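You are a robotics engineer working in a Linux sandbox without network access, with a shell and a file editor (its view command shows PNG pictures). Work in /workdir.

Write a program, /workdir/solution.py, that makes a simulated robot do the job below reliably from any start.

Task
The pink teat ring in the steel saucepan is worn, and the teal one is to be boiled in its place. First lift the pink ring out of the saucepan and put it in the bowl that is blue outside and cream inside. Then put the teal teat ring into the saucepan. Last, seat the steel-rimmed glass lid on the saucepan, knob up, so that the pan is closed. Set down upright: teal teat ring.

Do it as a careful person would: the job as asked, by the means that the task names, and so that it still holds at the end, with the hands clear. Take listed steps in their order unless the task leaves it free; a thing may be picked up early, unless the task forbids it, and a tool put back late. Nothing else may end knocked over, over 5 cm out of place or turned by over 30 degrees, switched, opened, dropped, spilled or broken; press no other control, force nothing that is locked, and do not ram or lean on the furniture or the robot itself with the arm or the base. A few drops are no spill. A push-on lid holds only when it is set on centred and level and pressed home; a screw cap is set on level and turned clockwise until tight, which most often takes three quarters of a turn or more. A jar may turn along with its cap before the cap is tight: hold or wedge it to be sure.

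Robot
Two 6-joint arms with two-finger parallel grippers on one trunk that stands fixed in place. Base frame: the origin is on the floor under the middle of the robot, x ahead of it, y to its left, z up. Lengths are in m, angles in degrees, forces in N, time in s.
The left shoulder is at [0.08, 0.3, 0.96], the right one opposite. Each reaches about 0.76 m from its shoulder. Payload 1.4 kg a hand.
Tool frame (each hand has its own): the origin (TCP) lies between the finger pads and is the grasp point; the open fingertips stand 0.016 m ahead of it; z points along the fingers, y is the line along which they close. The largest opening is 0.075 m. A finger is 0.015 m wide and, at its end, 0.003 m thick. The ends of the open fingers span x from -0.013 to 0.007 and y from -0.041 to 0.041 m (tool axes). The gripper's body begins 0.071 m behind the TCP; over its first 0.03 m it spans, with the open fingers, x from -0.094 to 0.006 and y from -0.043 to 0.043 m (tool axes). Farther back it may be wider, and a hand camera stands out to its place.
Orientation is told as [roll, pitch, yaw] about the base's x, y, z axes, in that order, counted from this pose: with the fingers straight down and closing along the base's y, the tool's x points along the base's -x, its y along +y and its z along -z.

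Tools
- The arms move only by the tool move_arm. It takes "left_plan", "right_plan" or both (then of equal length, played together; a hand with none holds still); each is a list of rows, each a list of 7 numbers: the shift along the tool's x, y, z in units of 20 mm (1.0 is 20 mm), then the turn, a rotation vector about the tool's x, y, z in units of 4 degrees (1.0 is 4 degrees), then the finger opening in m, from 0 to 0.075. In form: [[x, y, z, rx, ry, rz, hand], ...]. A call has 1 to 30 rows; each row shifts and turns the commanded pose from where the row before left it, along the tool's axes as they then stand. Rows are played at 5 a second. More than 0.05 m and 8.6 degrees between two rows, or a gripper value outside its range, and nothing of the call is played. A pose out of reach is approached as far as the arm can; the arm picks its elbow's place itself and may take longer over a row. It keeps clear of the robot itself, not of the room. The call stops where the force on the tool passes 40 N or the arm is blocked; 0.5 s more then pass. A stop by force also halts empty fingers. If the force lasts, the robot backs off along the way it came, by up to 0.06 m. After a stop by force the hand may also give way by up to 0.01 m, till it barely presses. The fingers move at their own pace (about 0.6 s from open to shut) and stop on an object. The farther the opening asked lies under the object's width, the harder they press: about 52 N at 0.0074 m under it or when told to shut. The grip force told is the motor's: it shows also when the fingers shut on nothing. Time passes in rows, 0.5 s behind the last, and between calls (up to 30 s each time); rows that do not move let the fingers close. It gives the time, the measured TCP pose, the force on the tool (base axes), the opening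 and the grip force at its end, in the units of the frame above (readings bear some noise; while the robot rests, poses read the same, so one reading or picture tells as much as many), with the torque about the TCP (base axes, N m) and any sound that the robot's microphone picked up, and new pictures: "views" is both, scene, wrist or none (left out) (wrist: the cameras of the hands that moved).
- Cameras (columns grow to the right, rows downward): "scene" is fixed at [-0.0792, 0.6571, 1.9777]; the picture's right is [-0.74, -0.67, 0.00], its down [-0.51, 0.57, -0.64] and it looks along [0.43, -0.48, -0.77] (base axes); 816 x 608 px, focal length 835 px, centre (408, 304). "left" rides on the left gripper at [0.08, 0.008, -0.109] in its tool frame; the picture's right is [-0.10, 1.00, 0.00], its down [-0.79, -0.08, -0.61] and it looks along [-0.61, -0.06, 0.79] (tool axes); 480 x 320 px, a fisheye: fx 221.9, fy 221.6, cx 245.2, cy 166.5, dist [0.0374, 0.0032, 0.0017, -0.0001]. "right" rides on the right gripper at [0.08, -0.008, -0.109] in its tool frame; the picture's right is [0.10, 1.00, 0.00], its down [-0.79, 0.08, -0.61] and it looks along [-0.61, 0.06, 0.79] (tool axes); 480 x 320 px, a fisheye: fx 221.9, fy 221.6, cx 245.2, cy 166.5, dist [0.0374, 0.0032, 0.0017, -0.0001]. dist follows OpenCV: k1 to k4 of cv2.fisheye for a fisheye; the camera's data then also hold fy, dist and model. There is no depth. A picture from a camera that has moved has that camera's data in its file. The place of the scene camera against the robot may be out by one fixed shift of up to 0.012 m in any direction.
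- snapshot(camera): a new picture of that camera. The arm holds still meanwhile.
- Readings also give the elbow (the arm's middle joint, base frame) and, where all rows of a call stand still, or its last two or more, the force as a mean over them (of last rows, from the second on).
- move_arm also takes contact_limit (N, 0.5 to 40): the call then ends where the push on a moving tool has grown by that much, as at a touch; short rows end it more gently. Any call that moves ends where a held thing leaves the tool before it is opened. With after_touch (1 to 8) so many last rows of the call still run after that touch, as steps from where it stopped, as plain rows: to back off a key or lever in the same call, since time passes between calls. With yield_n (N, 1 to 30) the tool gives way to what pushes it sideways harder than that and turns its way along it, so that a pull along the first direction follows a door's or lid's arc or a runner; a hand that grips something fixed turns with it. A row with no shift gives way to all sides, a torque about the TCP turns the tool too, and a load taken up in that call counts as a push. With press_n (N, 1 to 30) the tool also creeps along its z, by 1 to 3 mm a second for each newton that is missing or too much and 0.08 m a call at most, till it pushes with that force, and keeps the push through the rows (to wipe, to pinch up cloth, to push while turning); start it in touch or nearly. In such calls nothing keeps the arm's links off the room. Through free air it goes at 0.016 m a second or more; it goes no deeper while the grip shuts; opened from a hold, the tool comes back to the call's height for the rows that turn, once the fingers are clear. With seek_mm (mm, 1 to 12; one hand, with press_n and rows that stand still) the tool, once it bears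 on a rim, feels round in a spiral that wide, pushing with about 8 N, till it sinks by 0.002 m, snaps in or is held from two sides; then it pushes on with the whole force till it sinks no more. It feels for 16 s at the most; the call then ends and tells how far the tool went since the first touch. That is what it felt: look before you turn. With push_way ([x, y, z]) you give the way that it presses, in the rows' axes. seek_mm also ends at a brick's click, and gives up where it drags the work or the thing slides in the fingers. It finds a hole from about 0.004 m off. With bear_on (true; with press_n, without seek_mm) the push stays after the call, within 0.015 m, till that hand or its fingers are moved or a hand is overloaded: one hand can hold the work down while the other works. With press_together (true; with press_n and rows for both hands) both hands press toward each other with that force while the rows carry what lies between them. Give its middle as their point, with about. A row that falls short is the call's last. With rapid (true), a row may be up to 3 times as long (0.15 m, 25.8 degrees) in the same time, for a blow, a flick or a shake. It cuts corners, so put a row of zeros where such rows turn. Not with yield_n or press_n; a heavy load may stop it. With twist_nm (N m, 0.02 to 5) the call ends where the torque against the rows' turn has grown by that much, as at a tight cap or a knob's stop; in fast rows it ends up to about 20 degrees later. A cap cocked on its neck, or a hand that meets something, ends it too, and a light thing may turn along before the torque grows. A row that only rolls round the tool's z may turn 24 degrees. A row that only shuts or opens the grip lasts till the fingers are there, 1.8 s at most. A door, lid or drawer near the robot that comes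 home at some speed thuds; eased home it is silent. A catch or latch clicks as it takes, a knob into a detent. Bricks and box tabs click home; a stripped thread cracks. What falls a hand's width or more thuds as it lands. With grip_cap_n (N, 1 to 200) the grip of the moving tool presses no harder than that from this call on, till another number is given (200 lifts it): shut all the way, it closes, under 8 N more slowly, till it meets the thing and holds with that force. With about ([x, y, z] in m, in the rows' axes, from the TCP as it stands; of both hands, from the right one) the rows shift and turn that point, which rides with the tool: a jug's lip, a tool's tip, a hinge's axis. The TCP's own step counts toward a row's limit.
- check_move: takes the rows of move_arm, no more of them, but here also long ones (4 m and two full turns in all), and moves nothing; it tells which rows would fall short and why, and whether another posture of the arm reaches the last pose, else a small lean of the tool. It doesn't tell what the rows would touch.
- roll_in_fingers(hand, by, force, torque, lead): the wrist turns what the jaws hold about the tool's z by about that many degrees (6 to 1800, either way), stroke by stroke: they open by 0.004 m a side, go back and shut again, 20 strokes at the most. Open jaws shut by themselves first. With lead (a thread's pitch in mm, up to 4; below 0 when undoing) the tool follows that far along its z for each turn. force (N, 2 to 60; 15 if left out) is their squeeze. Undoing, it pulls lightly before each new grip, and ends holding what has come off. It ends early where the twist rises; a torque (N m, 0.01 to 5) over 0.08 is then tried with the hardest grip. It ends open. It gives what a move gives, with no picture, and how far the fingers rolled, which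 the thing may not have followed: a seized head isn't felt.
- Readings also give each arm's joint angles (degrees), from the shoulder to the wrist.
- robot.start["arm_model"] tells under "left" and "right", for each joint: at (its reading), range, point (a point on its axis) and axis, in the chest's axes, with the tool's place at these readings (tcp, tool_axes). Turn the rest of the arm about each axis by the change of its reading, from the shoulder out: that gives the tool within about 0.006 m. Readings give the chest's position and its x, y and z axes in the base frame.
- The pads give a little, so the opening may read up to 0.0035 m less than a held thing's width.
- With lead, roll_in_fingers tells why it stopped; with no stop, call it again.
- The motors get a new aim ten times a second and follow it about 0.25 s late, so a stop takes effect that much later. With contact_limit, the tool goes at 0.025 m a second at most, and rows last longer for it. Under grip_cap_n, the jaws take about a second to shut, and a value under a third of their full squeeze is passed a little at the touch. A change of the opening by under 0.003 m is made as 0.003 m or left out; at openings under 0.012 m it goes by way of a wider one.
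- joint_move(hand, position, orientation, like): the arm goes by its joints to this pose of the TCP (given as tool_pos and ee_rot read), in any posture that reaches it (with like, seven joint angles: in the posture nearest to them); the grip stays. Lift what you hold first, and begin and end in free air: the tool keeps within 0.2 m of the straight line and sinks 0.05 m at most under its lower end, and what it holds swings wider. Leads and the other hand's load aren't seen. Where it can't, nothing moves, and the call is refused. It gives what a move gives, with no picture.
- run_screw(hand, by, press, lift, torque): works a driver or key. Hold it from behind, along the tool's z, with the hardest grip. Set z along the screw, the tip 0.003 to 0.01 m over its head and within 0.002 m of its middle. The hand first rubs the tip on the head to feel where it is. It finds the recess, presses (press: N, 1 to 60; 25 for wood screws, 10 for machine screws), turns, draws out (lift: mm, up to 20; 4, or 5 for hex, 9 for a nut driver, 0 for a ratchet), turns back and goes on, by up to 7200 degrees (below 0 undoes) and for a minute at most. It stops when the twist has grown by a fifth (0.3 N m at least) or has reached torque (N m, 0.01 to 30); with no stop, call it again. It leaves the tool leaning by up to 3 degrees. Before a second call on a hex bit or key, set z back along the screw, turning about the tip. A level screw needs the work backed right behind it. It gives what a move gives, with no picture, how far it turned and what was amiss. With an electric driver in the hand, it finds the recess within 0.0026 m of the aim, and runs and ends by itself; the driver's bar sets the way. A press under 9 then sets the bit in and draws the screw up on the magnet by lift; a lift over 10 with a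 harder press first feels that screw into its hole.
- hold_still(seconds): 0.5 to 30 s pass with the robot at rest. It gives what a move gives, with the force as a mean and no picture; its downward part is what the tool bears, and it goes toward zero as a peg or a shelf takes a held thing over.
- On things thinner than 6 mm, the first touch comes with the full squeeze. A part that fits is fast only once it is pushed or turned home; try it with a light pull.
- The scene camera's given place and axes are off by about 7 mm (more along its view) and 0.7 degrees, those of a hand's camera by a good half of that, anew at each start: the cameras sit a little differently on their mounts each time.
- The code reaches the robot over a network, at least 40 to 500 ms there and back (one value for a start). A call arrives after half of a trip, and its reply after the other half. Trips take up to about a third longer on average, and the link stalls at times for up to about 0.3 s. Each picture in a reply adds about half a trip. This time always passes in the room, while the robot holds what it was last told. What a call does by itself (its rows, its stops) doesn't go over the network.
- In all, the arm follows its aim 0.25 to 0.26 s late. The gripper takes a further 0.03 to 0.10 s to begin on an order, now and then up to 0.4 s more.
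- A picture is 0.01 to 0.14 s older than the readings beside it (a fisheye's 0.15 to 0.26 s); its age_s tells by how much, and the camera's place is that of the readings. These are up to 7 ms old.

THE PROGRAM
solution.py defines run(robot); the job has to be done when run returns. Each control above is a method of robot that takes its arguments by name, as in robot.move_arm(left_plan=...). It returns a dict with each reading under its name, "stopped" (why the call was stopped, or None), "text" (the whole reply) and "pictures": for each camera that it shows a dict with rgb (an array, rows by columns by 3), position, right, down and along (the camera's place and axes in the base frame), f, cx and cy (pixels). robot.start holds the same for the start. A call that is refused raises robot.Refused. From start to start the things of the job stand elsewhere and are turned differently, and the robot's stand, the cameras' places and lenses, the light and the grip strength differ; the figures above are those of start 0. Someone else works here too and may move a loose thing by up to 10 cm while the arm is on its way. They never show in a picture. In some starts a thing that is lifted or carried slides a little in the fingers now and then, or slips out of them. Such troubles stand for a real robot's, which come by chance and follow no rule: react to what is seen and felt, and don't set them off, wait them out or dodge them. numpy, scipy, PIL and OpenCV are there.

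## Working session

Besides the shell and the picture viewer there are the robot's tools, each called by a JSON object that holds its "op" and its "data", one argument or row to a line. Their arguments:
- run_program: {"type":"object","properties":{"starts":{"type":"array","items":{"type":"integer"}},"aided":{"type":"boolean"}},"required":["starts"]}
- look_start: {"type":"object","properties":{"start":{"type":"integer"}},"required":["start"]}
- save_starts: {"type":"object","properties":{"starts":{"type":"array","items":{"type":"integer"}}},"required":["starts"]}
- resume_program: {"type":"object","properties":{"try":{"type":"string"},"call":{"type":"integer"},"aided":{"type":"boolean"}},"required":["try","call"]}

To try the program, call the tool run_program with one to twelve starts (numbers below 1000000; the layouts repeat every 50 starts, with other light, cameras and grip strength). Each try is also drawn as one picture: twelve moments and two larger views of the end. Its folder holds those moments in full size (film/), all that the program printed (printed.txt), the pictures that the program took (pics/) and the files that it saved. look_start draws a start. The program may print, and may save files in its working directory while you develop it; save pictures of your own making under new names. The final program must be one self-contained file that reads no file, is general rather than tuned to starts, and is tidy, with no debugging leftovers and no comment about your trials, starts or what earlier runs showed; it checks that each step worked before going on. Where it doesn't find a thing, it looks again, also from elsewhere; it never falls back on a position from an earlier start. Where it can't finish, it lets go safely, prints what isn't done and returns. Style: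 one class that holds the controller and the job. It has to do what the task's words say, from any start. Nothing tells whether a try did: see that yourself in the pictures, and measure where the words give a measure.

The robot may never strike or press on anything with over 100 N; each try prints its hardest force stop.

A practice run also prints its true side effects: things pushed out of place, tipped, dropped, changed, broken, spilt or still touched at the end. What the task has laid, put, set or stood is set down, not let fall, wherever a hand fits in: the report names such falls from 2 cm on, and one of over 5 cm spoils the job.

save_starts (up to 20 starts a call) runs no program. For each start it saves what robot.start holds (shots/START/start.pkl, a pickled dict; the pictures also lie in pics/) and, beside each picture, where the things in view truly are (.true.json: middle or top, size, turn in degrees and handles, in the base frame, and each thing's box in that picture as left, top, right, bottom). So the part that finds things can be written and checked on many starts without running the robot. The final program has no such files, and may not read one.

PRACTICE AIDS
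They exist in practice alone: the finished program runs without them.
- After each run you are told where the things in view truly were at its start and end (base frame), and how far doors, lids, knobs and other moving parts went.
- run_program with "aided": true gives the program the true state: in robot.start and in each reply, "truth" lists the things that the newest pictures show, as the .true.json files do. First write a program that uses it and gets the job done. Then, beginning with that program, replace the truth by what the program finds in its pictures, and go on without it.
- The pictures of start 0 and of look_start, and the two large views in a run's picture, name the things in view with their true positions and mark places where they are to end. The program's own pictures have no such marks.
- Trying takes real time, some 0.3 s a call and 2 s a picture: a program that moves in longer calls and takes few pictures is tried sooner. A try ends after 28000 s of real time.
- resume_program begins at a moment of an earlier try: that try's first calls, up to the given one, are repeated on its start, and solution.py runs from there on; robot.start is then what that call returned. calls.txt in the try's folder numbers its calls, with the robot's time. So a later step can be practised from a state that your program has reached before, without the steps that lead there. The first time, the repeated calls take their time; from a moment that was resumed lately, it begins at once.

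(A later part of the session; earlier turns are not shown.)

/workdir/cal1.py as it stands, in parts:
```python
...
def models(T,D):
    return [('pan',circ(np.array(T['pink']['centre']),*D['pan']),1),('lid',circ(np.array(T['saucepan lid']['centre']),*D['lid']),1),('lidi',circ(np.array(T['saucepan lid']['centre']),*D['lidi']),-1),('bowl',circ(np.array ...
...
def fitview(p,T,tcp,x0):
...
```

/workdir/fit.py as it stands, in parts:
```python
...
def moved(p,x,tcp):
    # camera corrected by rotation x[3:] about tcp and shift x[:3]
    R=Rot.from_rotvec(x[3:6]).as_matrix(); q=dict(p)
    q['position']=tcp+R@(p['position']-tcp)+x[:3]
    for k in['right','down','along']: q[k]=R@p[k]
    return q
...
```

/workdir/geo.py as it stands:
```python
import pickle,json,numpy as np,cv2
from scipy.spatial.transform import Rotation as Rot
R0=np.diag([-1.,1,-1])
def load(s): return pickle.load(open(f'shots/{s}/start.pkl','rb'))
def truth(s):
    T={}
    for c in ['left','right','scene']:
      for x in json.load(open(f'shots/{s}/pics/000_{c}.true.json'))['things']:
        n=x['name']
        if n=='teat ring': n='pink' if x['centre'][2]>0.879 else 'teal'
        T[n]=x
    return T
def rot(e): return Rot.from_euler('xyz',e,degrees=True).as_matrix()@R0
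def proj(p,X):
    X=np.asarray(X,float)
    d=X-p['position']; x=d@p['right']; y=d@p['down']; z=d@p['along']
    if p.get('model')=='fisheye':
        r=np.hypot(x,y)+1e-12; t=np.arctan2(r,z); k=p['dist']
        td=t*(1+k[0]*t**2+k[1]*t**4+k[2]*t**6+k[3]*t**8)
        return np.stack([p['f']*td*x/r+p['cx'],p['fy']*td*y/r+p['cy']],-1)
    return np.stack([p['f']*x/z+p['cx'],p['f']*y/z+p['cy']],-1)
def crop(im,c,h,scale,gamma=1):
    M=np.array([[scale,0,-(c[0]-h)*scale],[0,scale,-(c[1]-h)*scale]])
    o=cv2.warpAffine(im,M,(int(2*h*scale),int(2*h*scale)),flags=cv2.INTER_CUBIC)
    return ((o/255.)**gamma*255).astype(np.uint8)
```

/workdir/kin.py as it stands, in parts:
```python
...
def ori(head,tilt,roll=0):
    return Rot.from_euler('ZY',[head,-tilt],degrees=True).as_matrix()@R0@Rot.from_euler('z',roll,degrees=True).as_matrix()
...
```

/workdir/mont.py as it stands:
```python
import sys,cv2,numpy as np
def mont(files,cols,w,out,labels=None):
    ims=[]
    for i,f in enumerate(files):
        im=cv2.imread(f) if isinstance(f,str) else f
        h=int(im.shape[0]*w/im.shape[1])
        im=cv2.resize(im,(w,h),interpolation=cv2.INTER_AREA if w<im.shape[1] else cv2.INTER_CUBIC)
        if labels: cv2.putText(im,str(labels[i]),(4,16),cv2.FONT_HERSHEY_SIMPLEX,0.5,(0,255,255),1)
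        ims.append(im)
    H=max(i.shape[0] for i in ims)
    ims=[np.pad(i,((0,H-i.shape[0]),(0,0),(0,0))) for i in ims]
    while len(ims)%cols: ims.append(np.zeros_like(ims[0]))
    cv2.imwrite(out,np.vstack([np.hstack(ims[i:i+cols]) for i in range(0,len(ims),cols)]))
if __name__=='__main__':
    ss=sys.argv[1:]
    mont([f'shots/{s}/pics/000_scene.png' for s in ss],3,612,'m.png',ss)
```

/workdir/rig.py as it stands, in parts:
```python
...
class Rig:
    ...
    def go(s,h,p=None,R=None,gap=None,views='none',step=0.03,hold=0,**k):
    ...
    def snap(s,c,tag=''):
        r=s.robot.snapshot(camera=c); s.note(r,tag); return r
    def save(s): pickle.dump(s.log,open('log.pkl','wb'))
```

```bash
cd /workdir; cat > cal2.py <<'E'
from fit import *
import cal1
from scipy.sparse import lil_matrix
out=pickle.load(open('cal1.pkl','rb'))
out=[o for o in out if o['tag']!='teal' and not(o['run']=='005_start1' and o['c']=='right' and o['tag']=='bowl')]
D=cal1.D; D['pan']=(.089,.945)
keys=list(D)
for it in range(2):
    good=[]
    for o in out:
        x,obs,m=cal1.fitview(o['p'],o['T'],o['tcp'],np.zeros(6)) 
        o['x']=x;o['obs']=obs;o['m']=m
        if m<0.45 and sum(b[1].sum()>55 for b in obs)>=2 and np.abs(x[3:]).max()<0.12: good.append(o)
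    print(len(good),len(out))
    sig=np.r_[[.006]*3,[.04]*3]
    def res(v):
        Dv=dict(zip(keys,v[:8].reshape(4,2))); r=[]
        for i,o in enumerate(good):
            x=v[8+6*i:14+6*i]; q=moved(o['p'],x,o['tcp'])
            r.append(np.concatenate([((proj(q,X[b[1]])-b[2])*b[3]).sum(-1)*(b[1].sum()>55) for (_,X,_),b in zip(cal1.models(o['T'],Dv),o['obs'])]+[x/sig*.5]))
        return r
    v=np.r_[np.ravel([D[k] for k in keys]),np.ravel([o['x'] for o in good])]
    r=res(v); S=lil_matrix((sum(map(len,r)),len(v))); k=0
    for i,a in enumerate(r): S[k:k+len(a),:8]=1; S[k:k+len(a),8+6*i:14+6*i]=1; k+=len(a)
    sol=least_squares(lambda v:np.concatenate(res(v)),v,jac_sparsity=S,loss='soft_l1',f_scale=.3,x_scale='jac',max_nfev=60)
    D.update(zip(keys,map(tuple,sol.x[:8].reshape(4,2)))); print(D)
for o in out:
    print(o['run'],o['c'],o['tag'],np.round(o['tcp'],2),'d',np.round(o['x'][:3]*1000,1),'r',np.round(np.degrees(o['x'][3:]),1),[int(b[1].sum()) for b in o['obs']],round(o['m'],2))
pickle.dump(out,open('cal2.pkl','wb'))
E
time python3 cal2.py
```

```text
63 86
{'pan': (np.float64(0.08946069056734819), np.float64(0.9429169281194749)), 'lid': (np.float64(0.09065253493153928), np.float64(0.8593078284184547)), 'lidi': (np.float64(0.07890986964516764), np.float64(0.8609782800247601)), 'bowl': (np.float64(0.07508293675026755), np.float64(0.9176806821213662))}
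77 86
{'pan': (np.float64(0.08965589933677974), np.float64(0.9426898286071187)), 'lid': (np.float64(0.09073387895179005), np.float64(0.8599487390338088)), 'lidi': (np.float64(0.07883414809109372), np.float64(0.860722137912847)), 'bowl': (np.float64(0.07505641649638517), np.float64(0.9176097737583268))}
004_start0 left  [0.4  0.3  1.05] d [ 6.6  2.2 -3.8] r [ 2.   2.5 -0.4] [65, 91, 89, 62] 0.26
004_start0 right  [ 0.4  -0.2   1.08] d [-0.5  2.6  3.4] r [-0.5 -2.  -1.2] [55, 36, 25, 120] 0.24
004_start0 left  [0.45 0.2  1.08] d [ 8.5  2.5 -4.8] r [2.7 1.7 0.2] [98, 120, 120, 120] 0.28
004_start0 left  [0.5  0.12 1.04] d [ 9.   3.2 -6.8] r [2.9 1.4 0.3] [106, 72, 76, 120] 0.25
004_start0 left  [0.55 0.08 0.99] d [ 8.8  4.  -7.6] r [3.1 1.3 0.5] [82, 44, 43, 93] 0.31
004_start0 right  [ 0.4  -0.2   1.08] d [-0.3  3.3  3.9] r [-0.6 -1.8 -1.2] [55, 37, 24, 120] 0.18
004_start0 left  [0.56 0.31 0.99] d [ 6.1  1.2 -6.1] r [2.  2.8 0.4] [60, 106, 120, 0] 0.38
004_start0 left  [0.6  0.31 0.95] d [ 6.  -0.2 -5.8] r [1.9 3.  0.2] [42, 85, 92, 0] 0.36
004_start0 left  [0.66 0.25 1.  ] d [ 7.4  3.6 -5.7] r [2.5 2.5 1.2] [31, 31, 24, 0] 0.23
004_start0 left  [0.74 0.23 0.97] d [-0.  0. -0.] r [-0.  0. -0.] [0, 0, 0, 0] 0.0
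004_start0 left  [0.78 0.22 0.96] d [-0.  0. -0.] r [-0.  0. -0.] [0, 0, 0, 0] 0.0
004_start0 right  [ 0.5  -0.2   1.02] d [-0.1  4.5  2.9] r [-0.6 -1.9 -0.9] [93, 46, 31, 93] 0.25
004_start0 right  [0.5  0.05 1.03] d [-1.3  5.4  2.2] r [-0.2 -1.4 -1.1] [115, 72, 65, 0] 0.27
005_start1 left pan [0.45 0.02 1.08] d [ 1.1  0.2 -5.2] r [ 2.9  0.9 -0.5] [120, 0, 0, 120] 0.21
005_start1 left pan [ 0.48 -0.01  1.03] d [ 0.3  0.7 -5.2] r [ 3.   1.  -0.5] [98, 0, 0, 120] 0.19
005_start1 left pan [ 0.5  -0.02  0.99] d [-0.7  1.  -5.6] r [ 3.   0.8 -0.5] [82, 0, 0, 98] 0.27
005_start1 left pan [ 0.5  -0.02  1.04] d [ 0.7 -0.2 -9.4] r [ 3.3  1.3 -0.5] [85, 0, 0, 120] 0.2
005_start1 left lid [0.48 0.28 1.03] d [ 1.2 -4.7 -1.1] r [ 1.6  2.7 -1.2] [83, 87, 91, 0] 0.29
005_start1 left lid [0.45 0.28 0.97] d [ 1.5 -2.7 -0.6] r [ 1.2  3.1 -2. ] [45, 96, 97, 0] 0.33
005_start1 left lid [0.48 0.28 0.94] d [ 0.2 -3.1 -4.1] r [ 1.2  3.  -2. ] [55, 81, 89, 0] 0.37
005_start1 left lid [0.45 0.28 0.94] d [ 1.6 -2.3 -4.9] r [ 1.4  2.8 -1.6] [52, 88, 94, 0] 0.37
005_start1 left lid [0.45 0.28 0.99] d [ 2.4 -2.9 -4.6] r [ 1.5  2.5 -0.8] [54, 71, 71, 0] 0.42
005_start1 right pan [ 0.41 -0.07  1.05] d [ 1.7 -2.8 -9.7] r [-3.5  1.6  0.4] [90, 77, 71, 64] 0.3
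005_start1 right pan [ 0.48 -0.03  1.04] d [ 1.3 -1.9 -9.1] r [-3.5  1.4  0.4] [93, 115, 112, 23] 0.27
005_start1 right pan [ 0.5  -0.02  1.  ] d [ 0.3 -2.1 -9. ] r [-3.6  1.7  0.4] [80, 115, 107, 11] 0.28
005_start1 right hand [ 0.41 -0.13  1.1 ] d [-2.2  0.1 -4.7] r [-2.7  2.3  0.7] [117, 99, 107, 0] 0.24
005_start1 right hand [ 0.41 -0.13  1.1 ] d [-2.2 -0.  -5. ] r [-2.6  2.2  0.7] [117, 99, 104, 0] 0.25
005_start1 left hand [0.45 0.05 1.08] d [ 4.2  0.7 -3.5] r [ 3.   1.3 -0.6] [98, 39, 35, 76] 0.26
005_start1 left hand [0.45 0.05 1.08] d [ 4.1  0.7 -3.5] r [ 2.9  1.3 -0.5] [96, 39, 35, 75] 0.22
005_start4 left pan [0.45 0.06 1.08] d [0.2 0.2 0.5] r [ 1.6 -0.4 -2.6] [120, 0, 0, 105] 0.17
005_start4 left pan [0.48 0.04 1.03] d [ 0.2  0.5 -0.6] r [ 1.7 -0.2 -2.6] [99, 0, 0, 102] 0.18
005_start4 left pan [0.5  0.03 0.97] d [-0.2  0.1 -3.6] r [ 2.1  0.3 -2.9] [83, 0, 0, 90] 0.16
005_start4 left pan [0.5  0.03 1.05] d [ 1.2 -1.  -0.4] r [ 1.9 -0.7 -2.7] [80, 0, 0, 120] 0.18
005_start4 left lid [0.47 0.37 1.03] d [ 1.1 -0.5  2.5] r [-0.   0.6 -3.2] [57, 85, 83, 0] 0.24
005_start4 left lid [0.44 0.36 0.97] d [ 0.3 -0.3  2. ] r [-0.4  0.7 -3.2] [51, 98, 97, 0] 0.27
005_start4 left lid [0.47 0.37 0.94] d [-0.3 -0.1  1.3] r [ 0.2  0.8 -3.7] [32, 87, 92, 0] 0.28
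005_start4 left lid [0.44 0.36 0.94] d [-0.6 -0.5  1.2] r [ 1.4  1.1 -1.7] [44, 87, 90, 0] 0.57
005_start4 left lid [0.44 0.36 0.99] d [-0.1  1.1  1.7] r [ 1.4  0.8 -2.4] [44, 67, 68, 0] 0.32
005_start4 right bowl [ 0.43 -0.21  1.03] d [-13.8  -1.3   4.2] r [ 0.2 -2.5 -1.1] [63, 92, 95, 107] 0.23
005_start4 right bowl [ 0.46 -0.2   0.98] d [-10.2  -1.3   3.7] r [ 0.5 -1.6 -0.7] [75, 32, 28, 106] 0.31
005_start4 right bowl [ 0.46 -0.2   1.05] d [-11.9  -1.    4.9] r [ 0.4 -2.1 -0.8] [103, 73, 76, 84] 0.17
005_start4 right pan [ 0.42 -0.03  1.05] d [-10.9  -2.    1.3] r [ 0.9 -1.5 -0.6] [110, 88, 92, 37] 0.28
005_start4 right pan [0.48 0.02 1.04] d [-11.2  -2.8   0.7] r [ 0.8 -1.4 -0.7] [96, 117, 110, 0] 0.19
005_start4 right pan [0.5  0.03 1.  ] d [-12.2  -3.2   0.6] r [ 0.8 -1.7 -0.6] [85, 117, 112, 0] 0.29
005_start4 right hand [ 0.4  -0.13  1.1 ] d [-4.3 -6.5  1.6] r [ 0.1 -1.5 -0.4] [116, 113, 112, 0] 0.28
005_start4 right hand [ 0.4  -0.13  1.1 ] d [-4.6 -7.   1.8] r [ 0.3 -1.6 -0.5] [120, 114, 113, 0] 0.29
005_start4 left hand [0.45 0.05 1.08] d [-1.1 -0.3 -1.5] r [ 2.8 -0.1 -2.5] [87, 18, 11, 65] 0.22
005_start4 left hand [0.45 0.05 1.08] d [-1.1 -0.4 -1.6] r [ 2.8 -0.1 -2.5] [87, 19, 11, 65] 0.21
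005_start15 left pan [0.45 0.02 1.08] d [-0.2 -6.3  3.3] r [ 2.5 -3.1 -0.4] [97, 0, 0, 120] 0.12
005_start15 left pan [ 0.48 -0.01  1.04] d [-0.9 -6.4  3. ] r [ 2.5 -3.1 -0.4] [91, 0, 0, 120] 0.13
005_start15 left pan [ 0.5  -0.02  0.98] d [-1.5 -6.6  2.7] r [ 2.6 -3.  -0.6] [81, 0, 0, 94] 0.12
005_start15 left pan [ 0.5  -0.02  1.04] d [-0.9 -5.9  2.7] r [ 2.6 -3.2 -0.1] [78, 0, 0, 120] 0.2
005_start15 left lid [0.44 0.3  1.03] d [ 3.5 -1.1  2.9] r [ 2.8 -1.  -1.9] [92, 87, 90, 0] 0.2
005_start15 left lid [0.41 0.3  0.97] d [ 2.9 -0.4  2.7] r [ 2.7 -0.9 -2. ] [43, 103, 105, 0] 0.22
005_start15 left lid [0.43 0.3  0.94] d [2.5 0.8 4.1] r [ 2.7 -0.8 -1.4] [62, 88, 89, 0] 0.3
005_start15 left lid [0.41 0.3  0.94] d [0.3 3.3 6.4] r [ 2.5 -1.  -2.4] [71, 75, 82, 0] 0.39
005_start15 left lid [0.4  0.3  0.99] d [0.8 1.9 7.3] r [ 2.7 -1.  -0.1] [71, 64, 63, 0] 0.35
005_start15 right bowl [ 0.43 -0.3   1.03] d [ 0.5 -2.  -0.3] r [-1.1  1.9  3.7] [93, 29, 20, 107] 0.24
005_start15 right bowl [ 0.46 -0.3   0.98] d [-1.5 -3.4 -2. ] r [-2.   1.7  3.2] [64, 0, 0, 91] 0.28
005_start15 right bowl [ 0.46 -0.29  1.05] d [-0.2 -2.4 -1.2] r [-2.1  1.6  3.2] [92, 0, 0, 85] 0.15
005_start15 right pan [ 0.41 -0.08  1.05] d [ 3.  -3.6 -4.1] r [-3.3  0.3  3.3] [97, 112, 95, 20] 0.26
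005_start15 right pan [ 0.48 -0.03  1.03] d [ 4.  -4.3 -4.4] r [-3.4  0.1  3.1] [91, 114, 102, 0] 0.27
005_start15 right pan [ 0.5  -0.02  1.  ] d [ 3.8 -5.2 -4.2] r [-3.3  0.1  3.2] [82, 115, 99, 0] 0.3
005_start15 right hand [ 0.4  -0.13  1.1 ] d [ 3.1  4.4 -0.1] r [-1.  -1.2  2.9] [120, 114, 92, 0] 0.24
005_start15 right hand [ 0.4  -0.13  1.1 ] d [ 2.9  4.4 -0.2] r [-1.  -1.2  2.9] [120, 114, 93, 0] 0.25
005_start15 left hand [0.45 0.05 1.08] d [-1.3 -4.4  7.1] r [ 2.9 -2.  -0.1] [89, 0, 0, 39] 0.15
005_start15 left hand [0.45 0.06 1.08] d [-1.5 -4.9  7.1] r [ 2.9 -2.2 -0.2] [89, 0, 0, 37] 0.12
005_start49 left pan [0.45 0.06 1.08] d [-5.2 10.   2.9] r [-0.7 -0.6 -0. ] [120, 0, 0, 120] 0.18
005_start49 left pan [0.48 0.04 1.03] d [-5.7 11.4  3.5] r [-0.6 -0.6 -0. ] [109, 0, 0, 120] 0.2
005_start49 left pan [0.5  0.03 0.97] d [-6.  11.9  1.1] r [-0.6 -0.6 -0.1] [94, 0, 0, 114] 0.3
005_start49 left pan [0.5  0.03 1.05] d [-5.4 10.8  2. ] r [-0.4 -0.6 -0.3] [84, 0, 0, 120] 0.19
005_start49 left lid [0.47 0.34 1.03] d [-8.6  7.8  5.6] r [-0.9 -0.9 -0.2] [72, 89, 81, 0] 0.18
005_start49 left lid [0.44 0.34 0.97] d [-9.6  7.5  5.5] r [-1.1 -1.  -0.1] [67, 97, 92, 0] 0.31
005_start49 left lid [0.47 0.34 0.94] d [-10.7   8.8   3.9] r [-1.2 -0.8 -0.9] [49, 90, 92, 0] 0.33
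005_start49 left lid [0.44 0.34 0.94] d [-11.9   7.4   2.1] r [-0.6 -1.1 -0.5] [55, 97, 107, 0] 0.5
005_start49 left lid [0.44 0.34 0.99] d [-11.7   7.8   2.6] r [-0.7 -0.8 -0.6] [52, 67, 66, 0] 0.35
005_start49 right bowl [ 0.41 -0.22  1.03] d [ 0.7 10.1 -1.6] r [ 1.8 -3.3 -0.9] [59, 84, 93, 113] 0.35
005_start49 right bowl [ 0.45 -0.21  0.98] d [1.7 9.5 3.7] r [ 2.  -2.8 -0.6] [77, 27, 24, 97] 0.36
005_start49 right bowl [ 0.44 -0.21  1.05] d [-0.6  9.5  4.8] r [ 1.8 -3.5 -0.7] [105, 56, 68, 76] 0.31
005_start49 right pan [ 0.42 -0.03  1.05] d [-5.3 15.4  4.9] r [ 2.9 -1.9 -0.5] [113, 102, 92, 17] 0.29
005_start49 right pan [0.48 0.02 1.03] d [-4.5 17.1 13. ] r [ 3.9 -3.6 -0.2] [78, 115, 101, 0] 0.29
005_start49 right pan [0.5  0.03 1.  ] d [-8.5 15.1  3.6] r [ 2.9 -2.4 -0.2] [84, 114, 96, 0] 0.31
005_start49 right hand [ 0.4  -0.13  1.1 ] d [-10.4   9.1   4.5] r [ 1.3 -2.7 -0.3] [117, 100, 89, 0] 0.26
005_start49 right hand [ 0.4  -0.13  1.1 ] d [-10.1   9.2   4.6] r [ 1.3 -2.6 -0.3] [118, 96, 87, 0] 0.3
005_start49 left hand [0.45 0.05 1.08] d [-12.1   6.3  -1.4] r [-0.4 -0.5 -0.4] [95, 33, 31, 58] 0.19
005_start49 left hand [0.45 0.05 1.08] d [-12.4   6.2  -1.5] r [-0.4 -0.5 -0.4] [95, 33, 32, 58] 0.24
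real	2m28.822s
user	2m28.059s
sys	0m0.188s
```

```bash
cd /workdir; cat > prof.py <<'E'
from fit import *
from geo import *
from mont import mont
def rectify(p,c,h,S):
    # virtual pinhole view looking at c, upright; h half size in m at c
    d=c-p['position']; D=np.linalg.norm(d); d=d/D; r=np.cross(d,[0,0,1.]); r/=np.linalg.norm(r); u=np.cross(r,d)
    s=np.linspace(-h,h,S); X=c+s[None,:,None]*r-s[:,None,None]*u
    im=cv2.remap(p['rgb'][...,::-1],proj(p,X).astype(np.float32),None,cv2.INTER_CUBIC)
    q=dict(position=p['position'],right=r,down=-u,along=d,f=D*(S-1)/2/h,cx=(S-1)/2,cy=(S-1)/2)
    return ((im/255.)**.7*255).astype(np.uint8),q,np.degrees(np.arcsin(-d[2]))
if __name__=='__main__':
    out=pickle.load(open('cal2.pkl','rb')); ims=[]; lab=[]
    def grid(im,h):
        S=im.shape[0]
        for v in np.arange(-h,h+1e-9,0.01):
            k=int((v+h)/2/h*(S-1)); im[k,:10]=(0,255,255); im[:10,k]=(0,255,255)
        return im
    for run,i in [('005_start15',7),('005_start4',7),('005_start1',7)]:
        o=[o for o in out if o['run']==run][i]; q=moved(o['p'],o['x'],o['tcp'])
        c=np.array(o['T']['saucepan lid']['centre']); c[2]=0.89
        im,qq,el=rectify(q,c,0.04,600); 
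        for z in np.arange(0.86,0.921,0.01): cv2.circle(im,tuple(int(v) for v in proj(qq,np.r_[c[:2],z])),2,(0,255,0),-1)
        ims.append(grid(im,.04)); lab.append(el)
    for run in ['005_start15','005_start4','005_start1']:
        log=pickle.load(open(f'runs/{run}/log.pkl','rb')); r=[r for r in log if r['tag']=='teal'][2]
        o=[o for o in out if o['run']==run][6]; q=moved(r['pictures']['left'],o['x'],np.array(r['read']['left_tool_pos']))
        c=np.array(o['T']['teal']['centre'])
        im,qq,el=rectify(q,c,0.04,600); 
        for z in np.arange(0.85,0.911,0.01): cv2.circle(im,tuple(int(v) for v in proj(qq,np.r_[c[:2],z])),2,(0,255,0),-1)
        ims.append(grid(im,.04)); lab.append(el)
    mont(ims,3,600,'m1.png',np.round(lab,1))
E
python3 prof.py
```

```text
Traceback (most recent call last):
  File "/workdir/prof.py", line 31, in <module>
    mont(ims,3,600,'m1.png',np.round(lab,1))
    ~~~~^^^^^^^^^^^^^^^^^^^^^^^^^^^^^^^^^^^^
  File "/workdir/mont.py", line 8, in mont
    if labels: cv2.putText(im,str(labels[i]),(4,16),cv2.FONT_HERSHEY_SIMPLEX,0.5,(0,255,255),1)
       ^^^^^^
ValueError: The truth value of an array with more than one element is ambiguous. Use a.any() or a.all()
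```

View /workdir/m1.png

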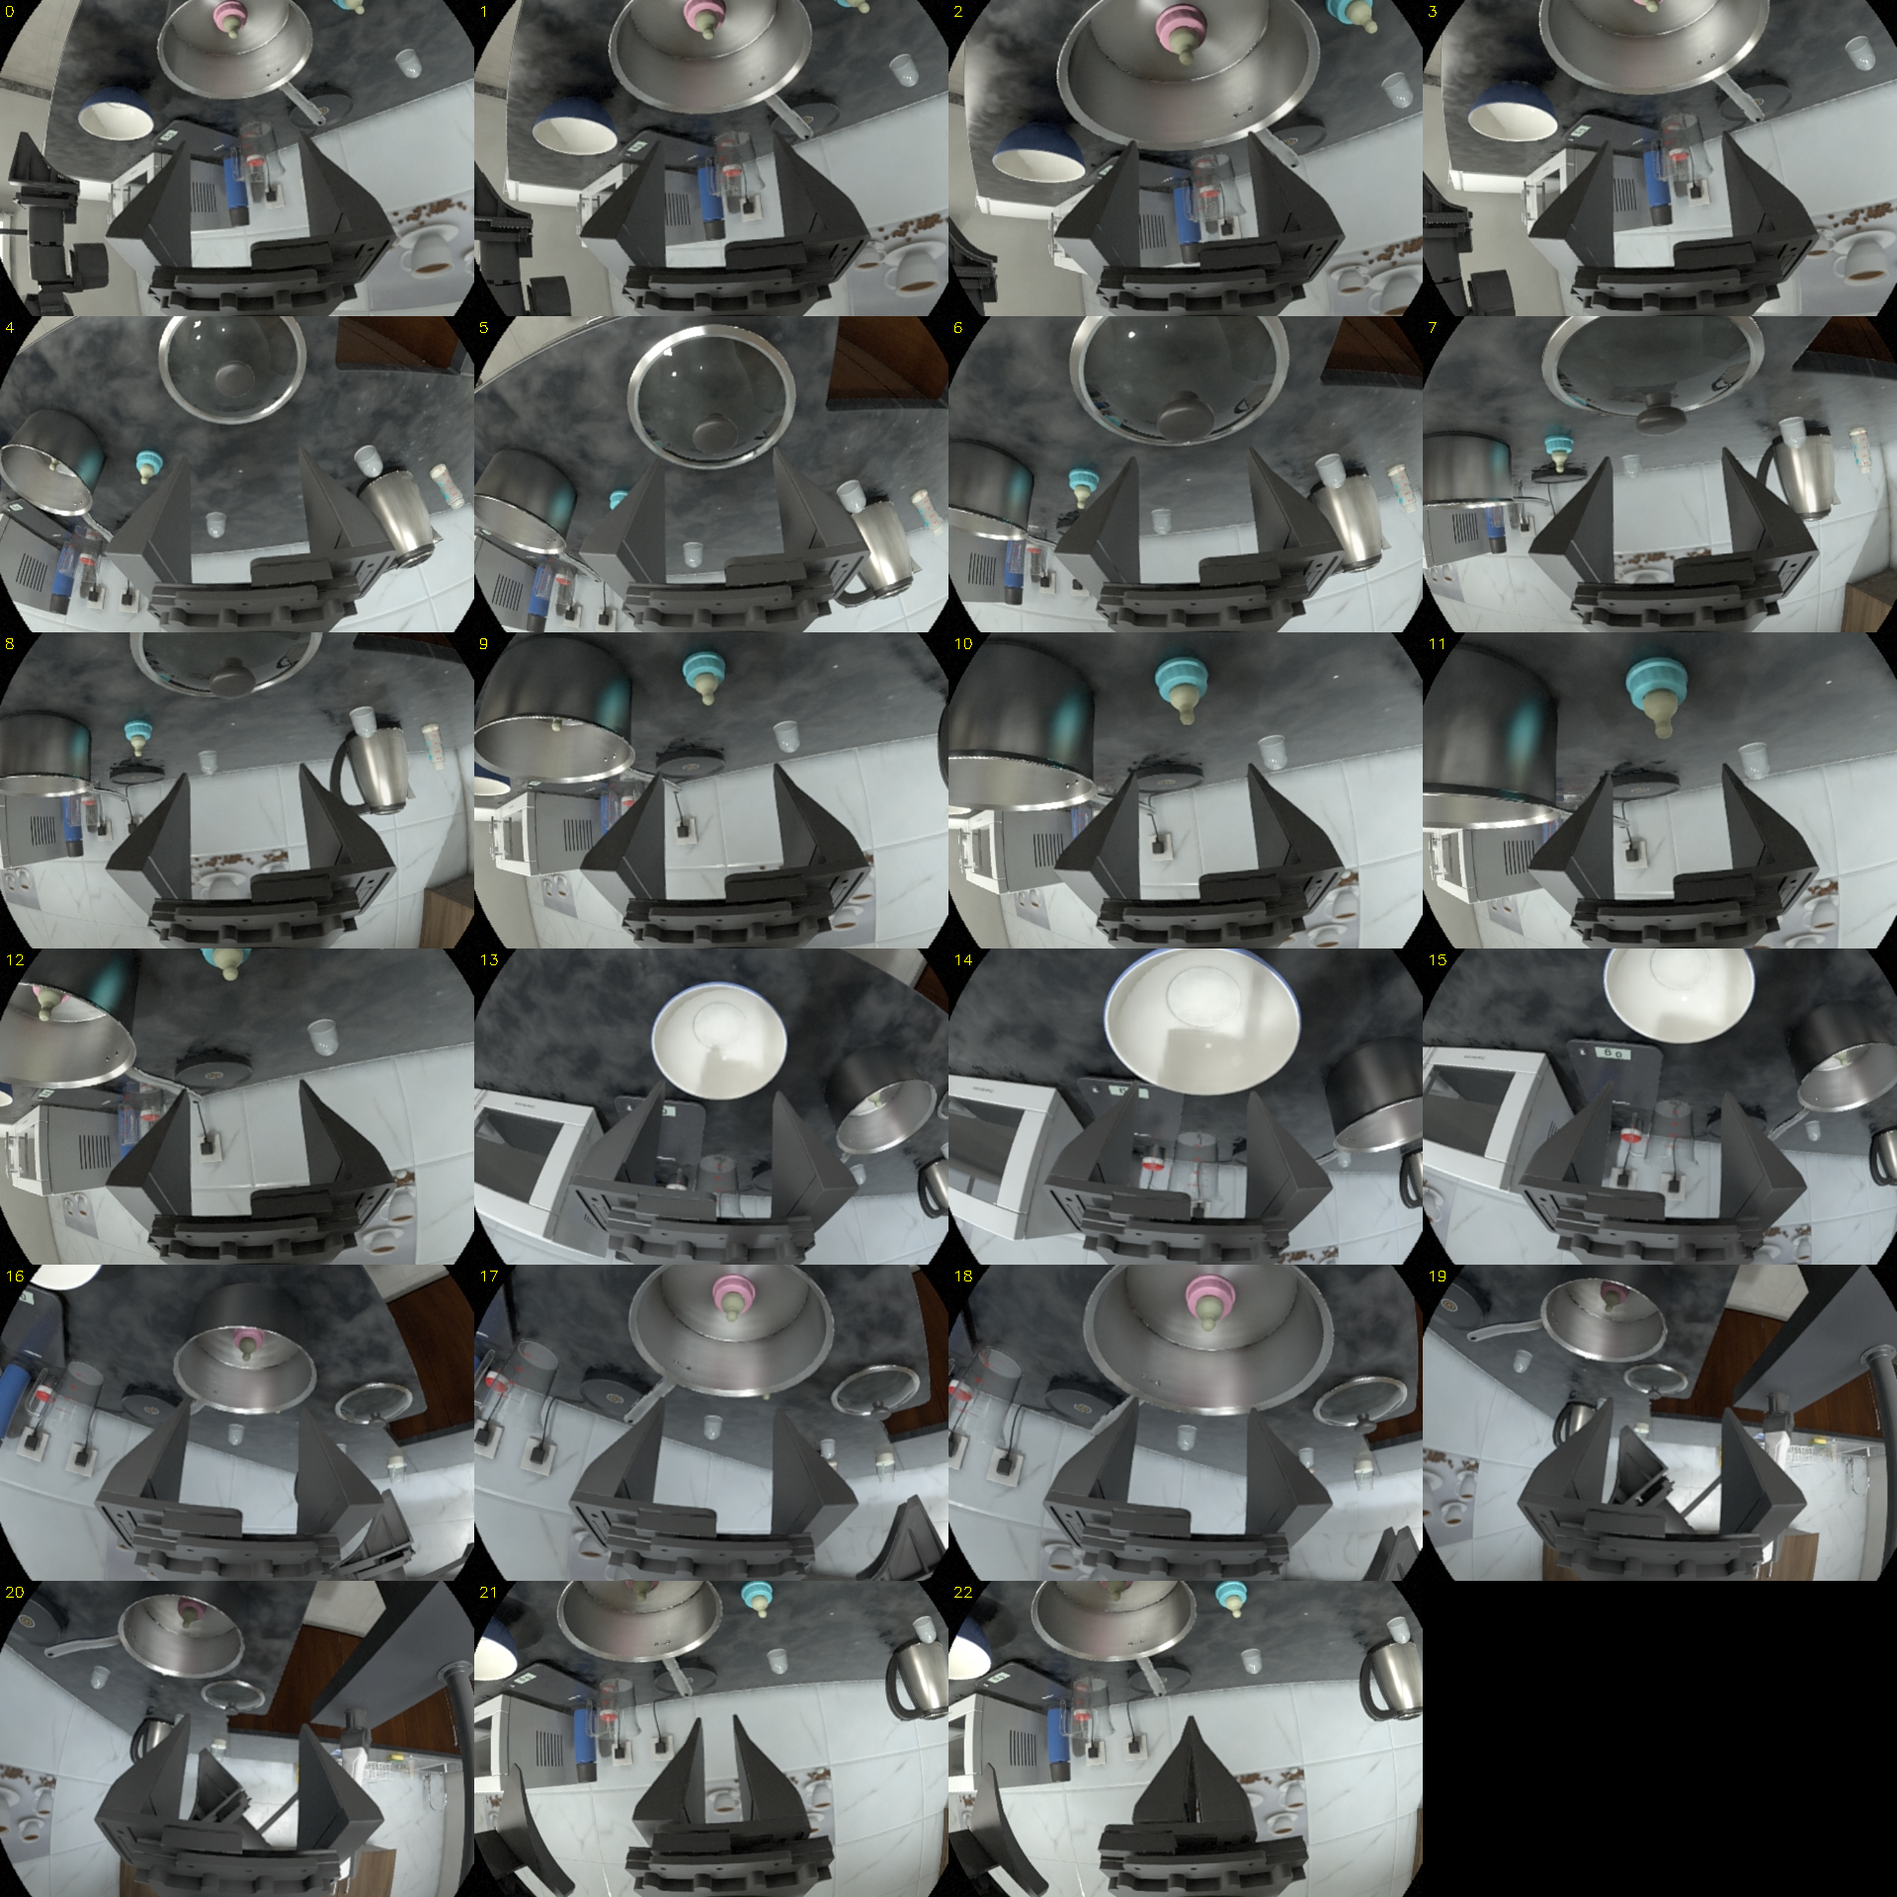

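```bash
cd /workdir; rm -f m*.png; sed -i 's/if labels:/if labels is not None:/' mont.py; python3 prof.py
```

```text
(no output)
```

View /workdir/m1.png

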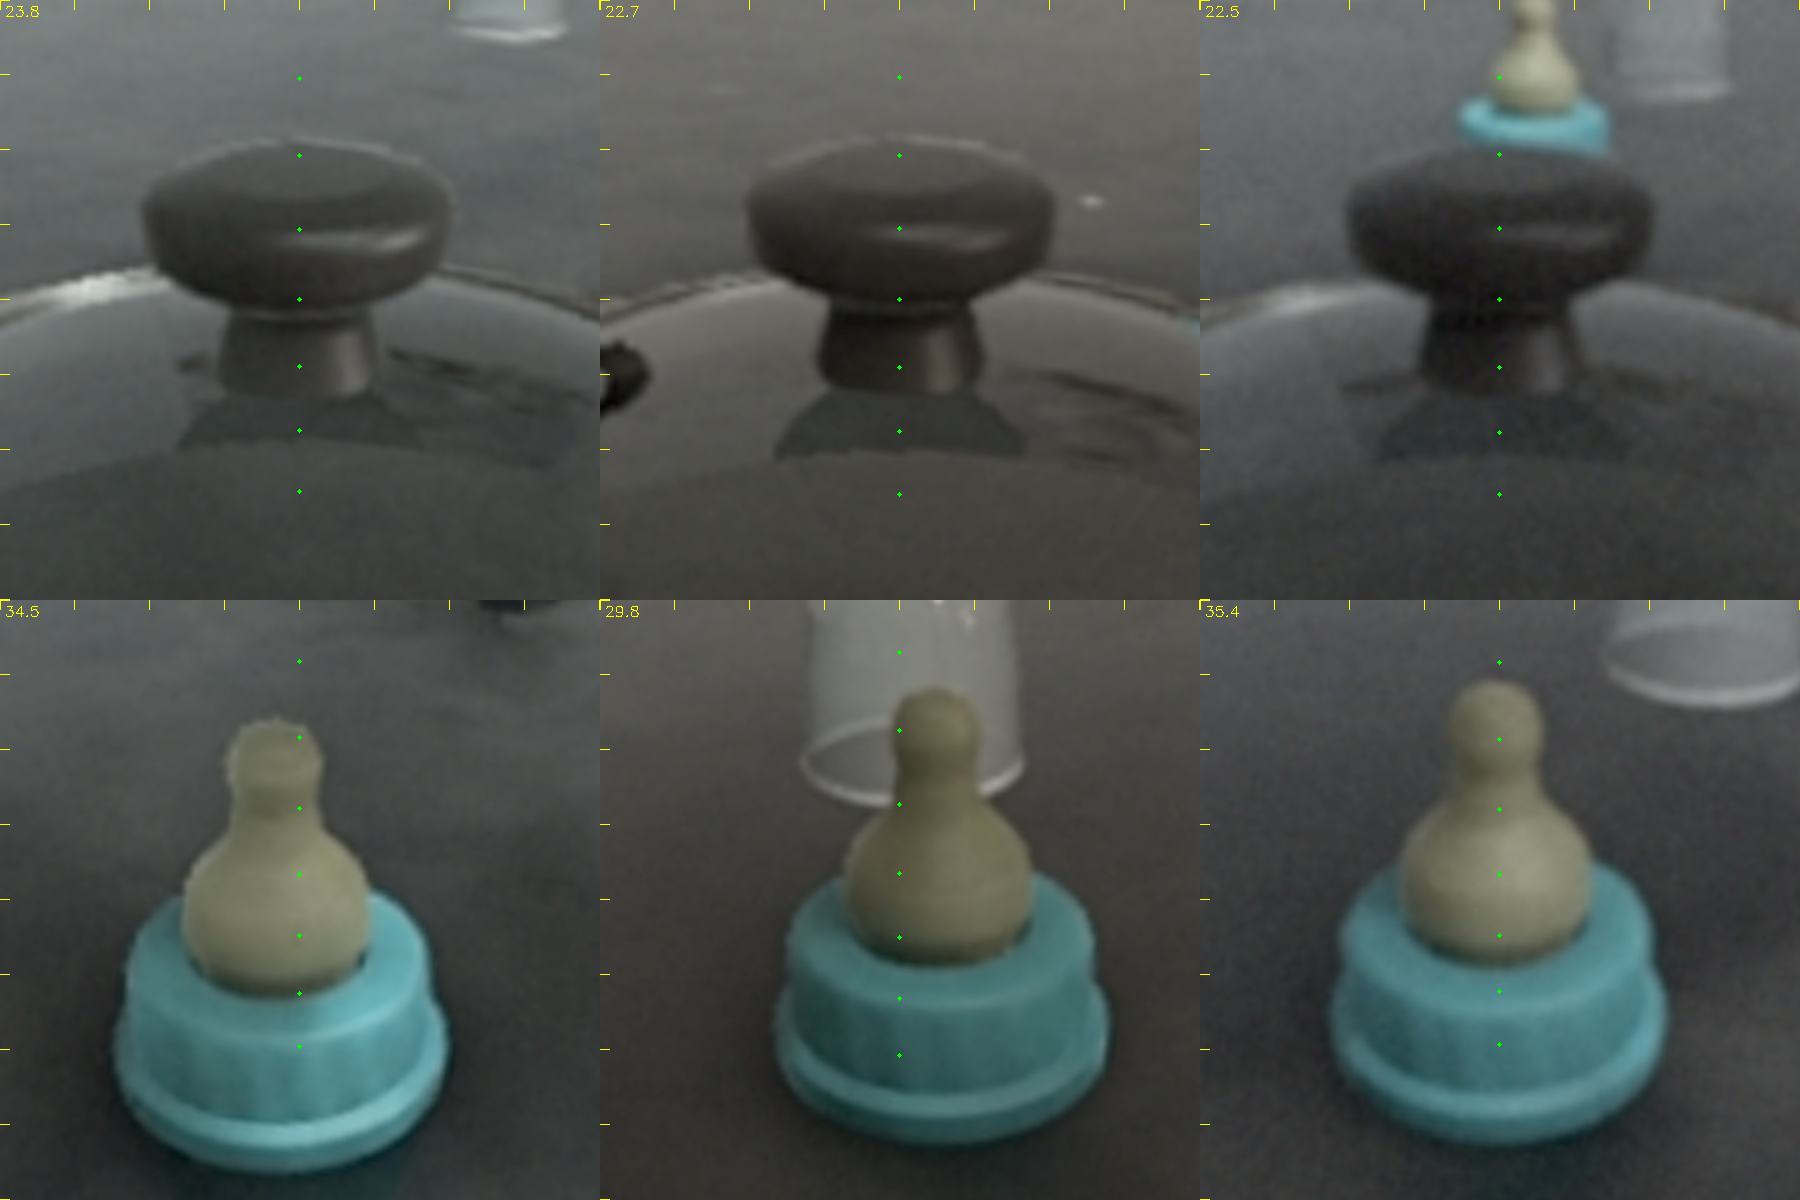

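```bash
cd /workdir; rm -f m*.png; python3 -c "
from geo import *
from mont import mont
for s in [0,1,2,15]:
  d=load(s)
  for h in ['left','right']:
    p=d['pictures'][h];R=rot(d[h+'_ee_rot']);t=np.array(d[h+'_tool_pos'])
    print(s,h,np.round((p['position']-t)@R,4),np.round(p['right']@R,3),np.round(p['down']@R,3),np.round(p['along']@R,3),p['f'],p['fy'],p['cx'],p['cy'],p['dist'])
log=pickle.load(open('runs/005_start15/log.pkl','rb'))
ims=[]
for r in [[r for r in log if r['tag']=='teal'][2],[r for r in log if r['tag']=='hand'][2]]:
    p=r['pictures']['left']; S=5
    im=cv2.resize(p['rgb'][110:290,90:420,::-1],None,fx=S,fy=S,interpolation=cv2.INTER_CUBIC); im=((im/255.)**.55*255).astype(np.uint8)
    R=rot(r['read']['left_ee_rot']);t=np.array(r['read']['left_tool_pos']);g=r['read']['left_finger_gap']/2
    for sg in [-1,1]:
      for X in [[.007,g,.016],[-.007,g,.016],[0,g,0],[.007,g,-.03],[.007,g,-.06],[.007,g+.036,-.06]]:
        u=(proj(p,t+R@(np.array(X)*[1,sg,1]))-[90,110]+.5)*S; cv2.circle(im,tuple(int(v) for v in u),3,(0,0,255),-1)
    ims.append(im)
mont(ims,1,1650,'m1.png')
"
```

```text
0 left [ 0.0792  0.0076 -0.1096] [-0.097  0.995  0.002] [-0.787 -0.076 -0.612] [-0.609 -0.061  0.79 ] 221.9 221.6 245.2 166.5 [ 0.0374  0.0032  0.0017 -0.0001]
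0 right [ 0.08   -0.0068 -0.1101] [0.098 0.995 0.001] [-0.786  0.078 -0.613] [-0.61   0.059  0.79 ] 221.9 221.6 245.2 166.5 [ 0.0374  0.0032  0.0017 -0.0001]
1 left [ 0.08    0.0082 -0.1092] [-0.099  0.995 -0.   ] [-0.787 -0.078 -0.612] [-0.609 -0.06   0.791] 221.9 221.6 245.2 166.5 [ 0.0374  0.0032  0.0017 -0.0001]
1 right [ 0.081  -0.008  -0.1097] [0.098 0.995 0.   ] [-0.788  0.077 -0.611] [-0.608  0.059  0.792] 221.9 221.6 245.2 166.5 [ 0.0374  0.0032  0.0017 -0.0001]
2 left [ 0.081   0.0083 -0.1091] [-0.097  0.995 -0.001] [-0.787 -0.077 -0.613] [-0.61  -0.059  0.79 ] 221.9 221.6 245.2 166.5 [ 0.0374  0.0032  0.0017 -0.0001]
2 right [ 0.0799 -0.0088 -0.1099] [0.098 0.995 0.001] [-0.787  0.078 -0.613] [-0.61   0.059  0.79 ] 221.9 221.6 245.2 166.5 [ 0.0374  0.0032  0.0017 -0.0001]
15 left [ 0.0804  0.0069 -0.1096] [-0.098  0.995 -0.002] [-0.786 -0.079 -0.613] [-0.61  -0.059  0.79 ] 221.9 221.6 245.2 166.5 [ 0.0374  0.0032  0.0017 -0.0001]
15 right [ 0.0793 -0.0077 -0.1097] [ 0.096  0.995 -0.002] [-0.787  0.074 -0.613] [-0.61  0.06  0.79] 221.9 221.6 245.2 166.5 [ 0.0374  0.0032  0.0017 -0.0001]
```

View /workdir/m1.png

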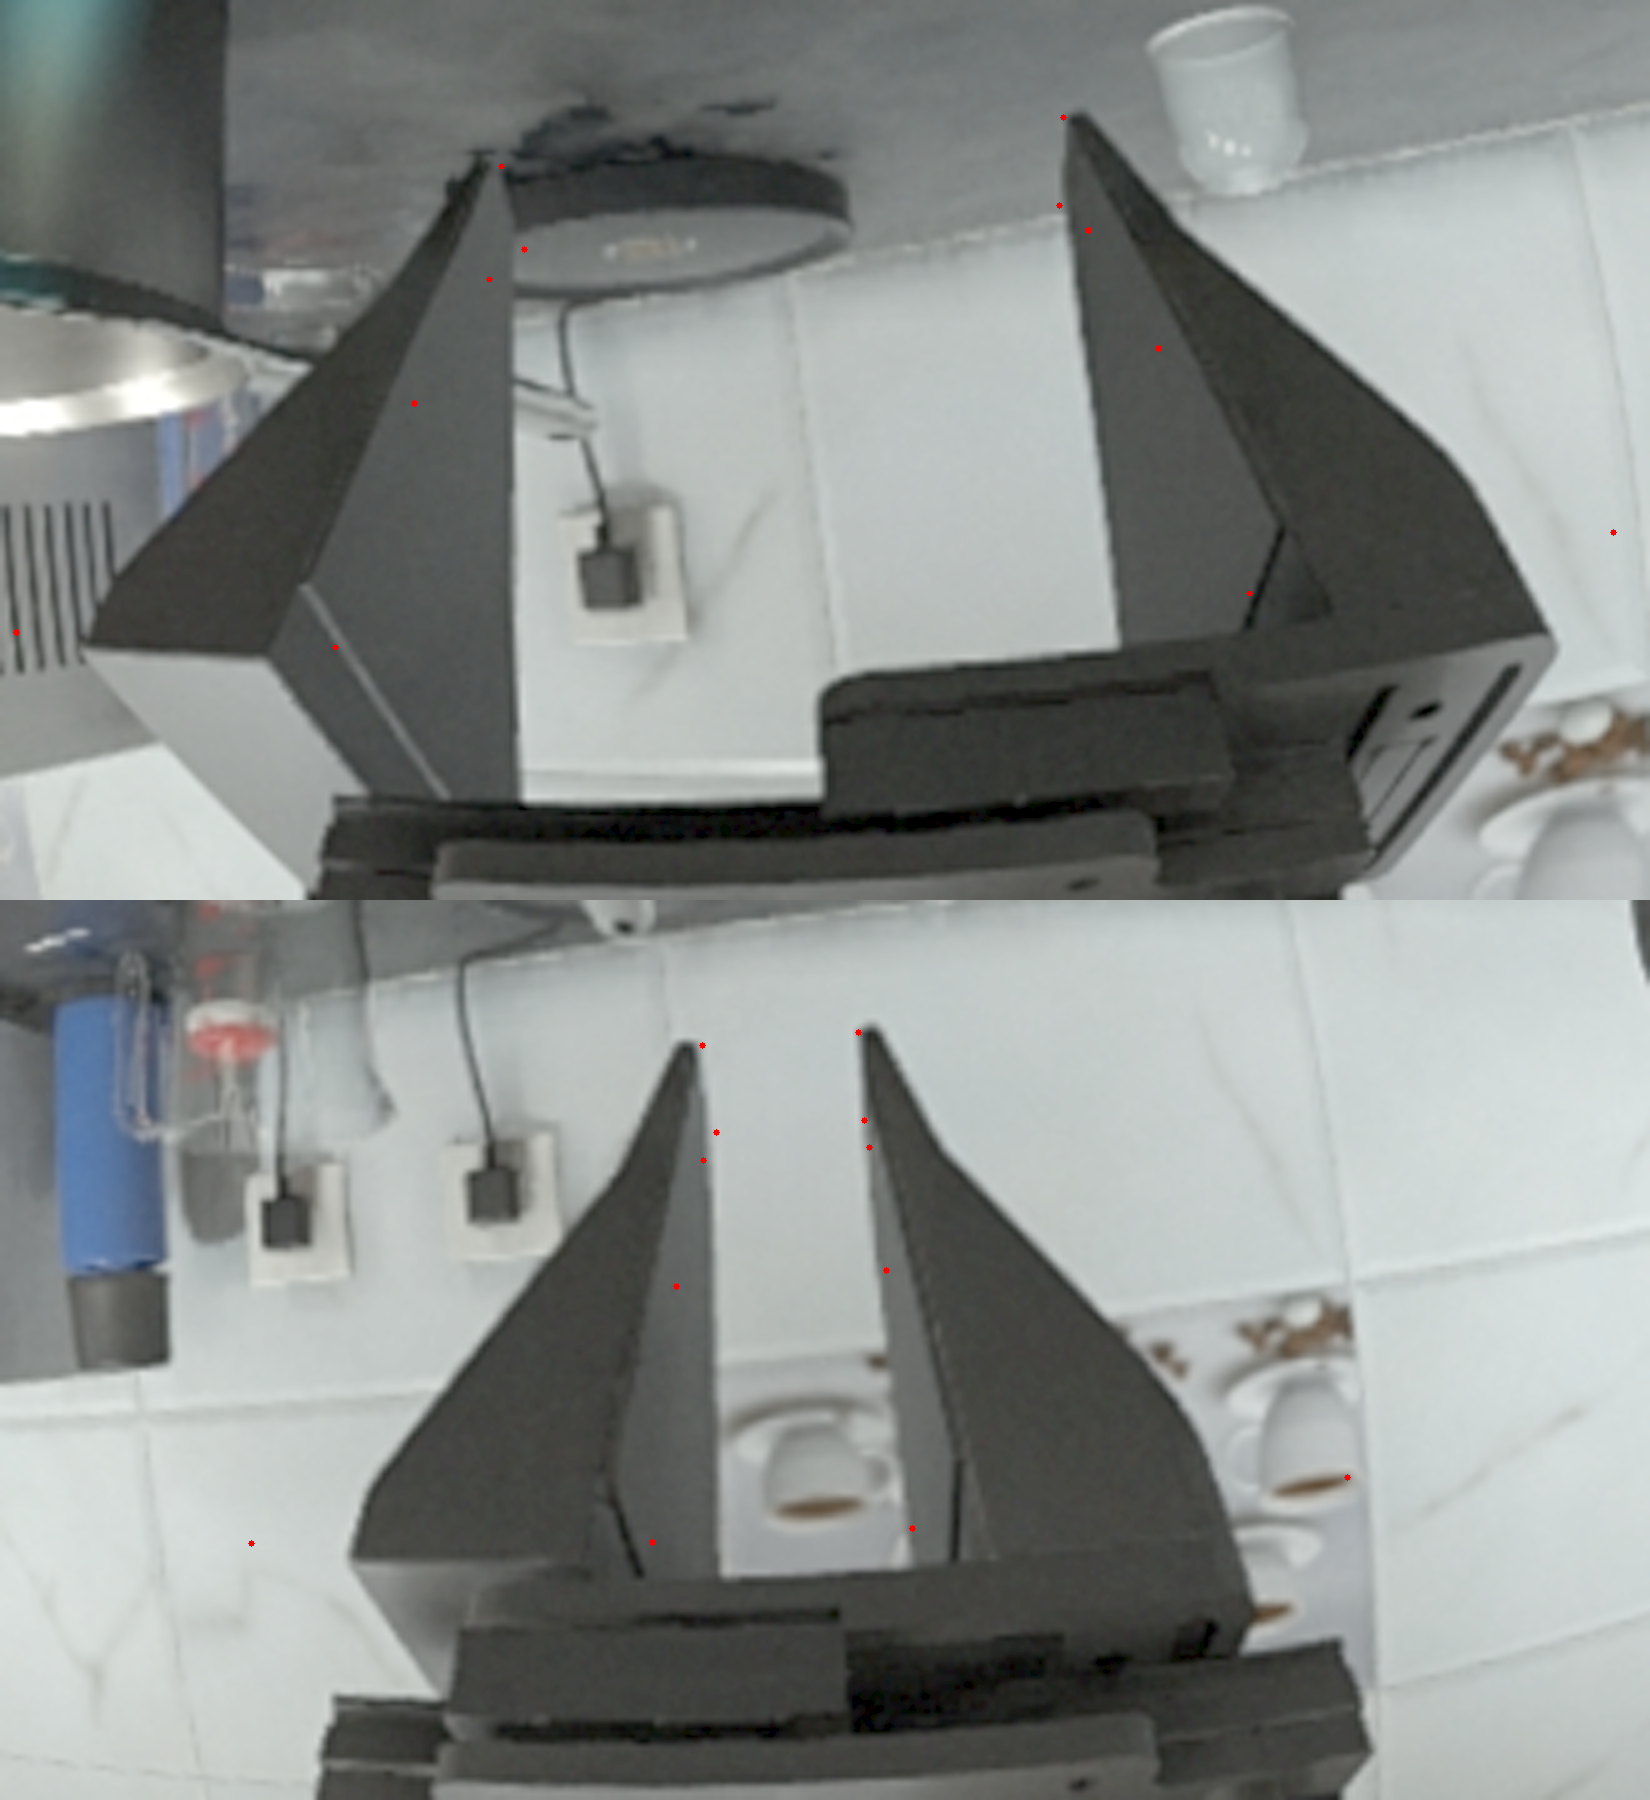

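```bash
cd /workdir; cat > solution.py <<'E'
import sys; sys.path.insert(0,'/workdir')
from rig import *
def run(robot):
    g=Rig(robot)
    for h in ['left','right']:
        g.go(h,g.cmd[h][0]+[0,0,0.12])
    for h,sg in [('left',1),('right',-1)]:
        g.go(h,[0.26,0.33*sg,1.05],ori(8*sg,25))
    g.snap('scene','park')
    for h,sg in [('left',1),('right',-1)]:
        g.go(h,[0.40,0.25*sg,1.15],ori(-8*sg,55),hold=1,views='wrist'); g.log[-1]['tag']='finger'
        g.go(h,gap=0.035,hold=2,views='wrist'); g.log[-1]['tag']='finger'
    g.save()
E
```

```text
(no output)
```

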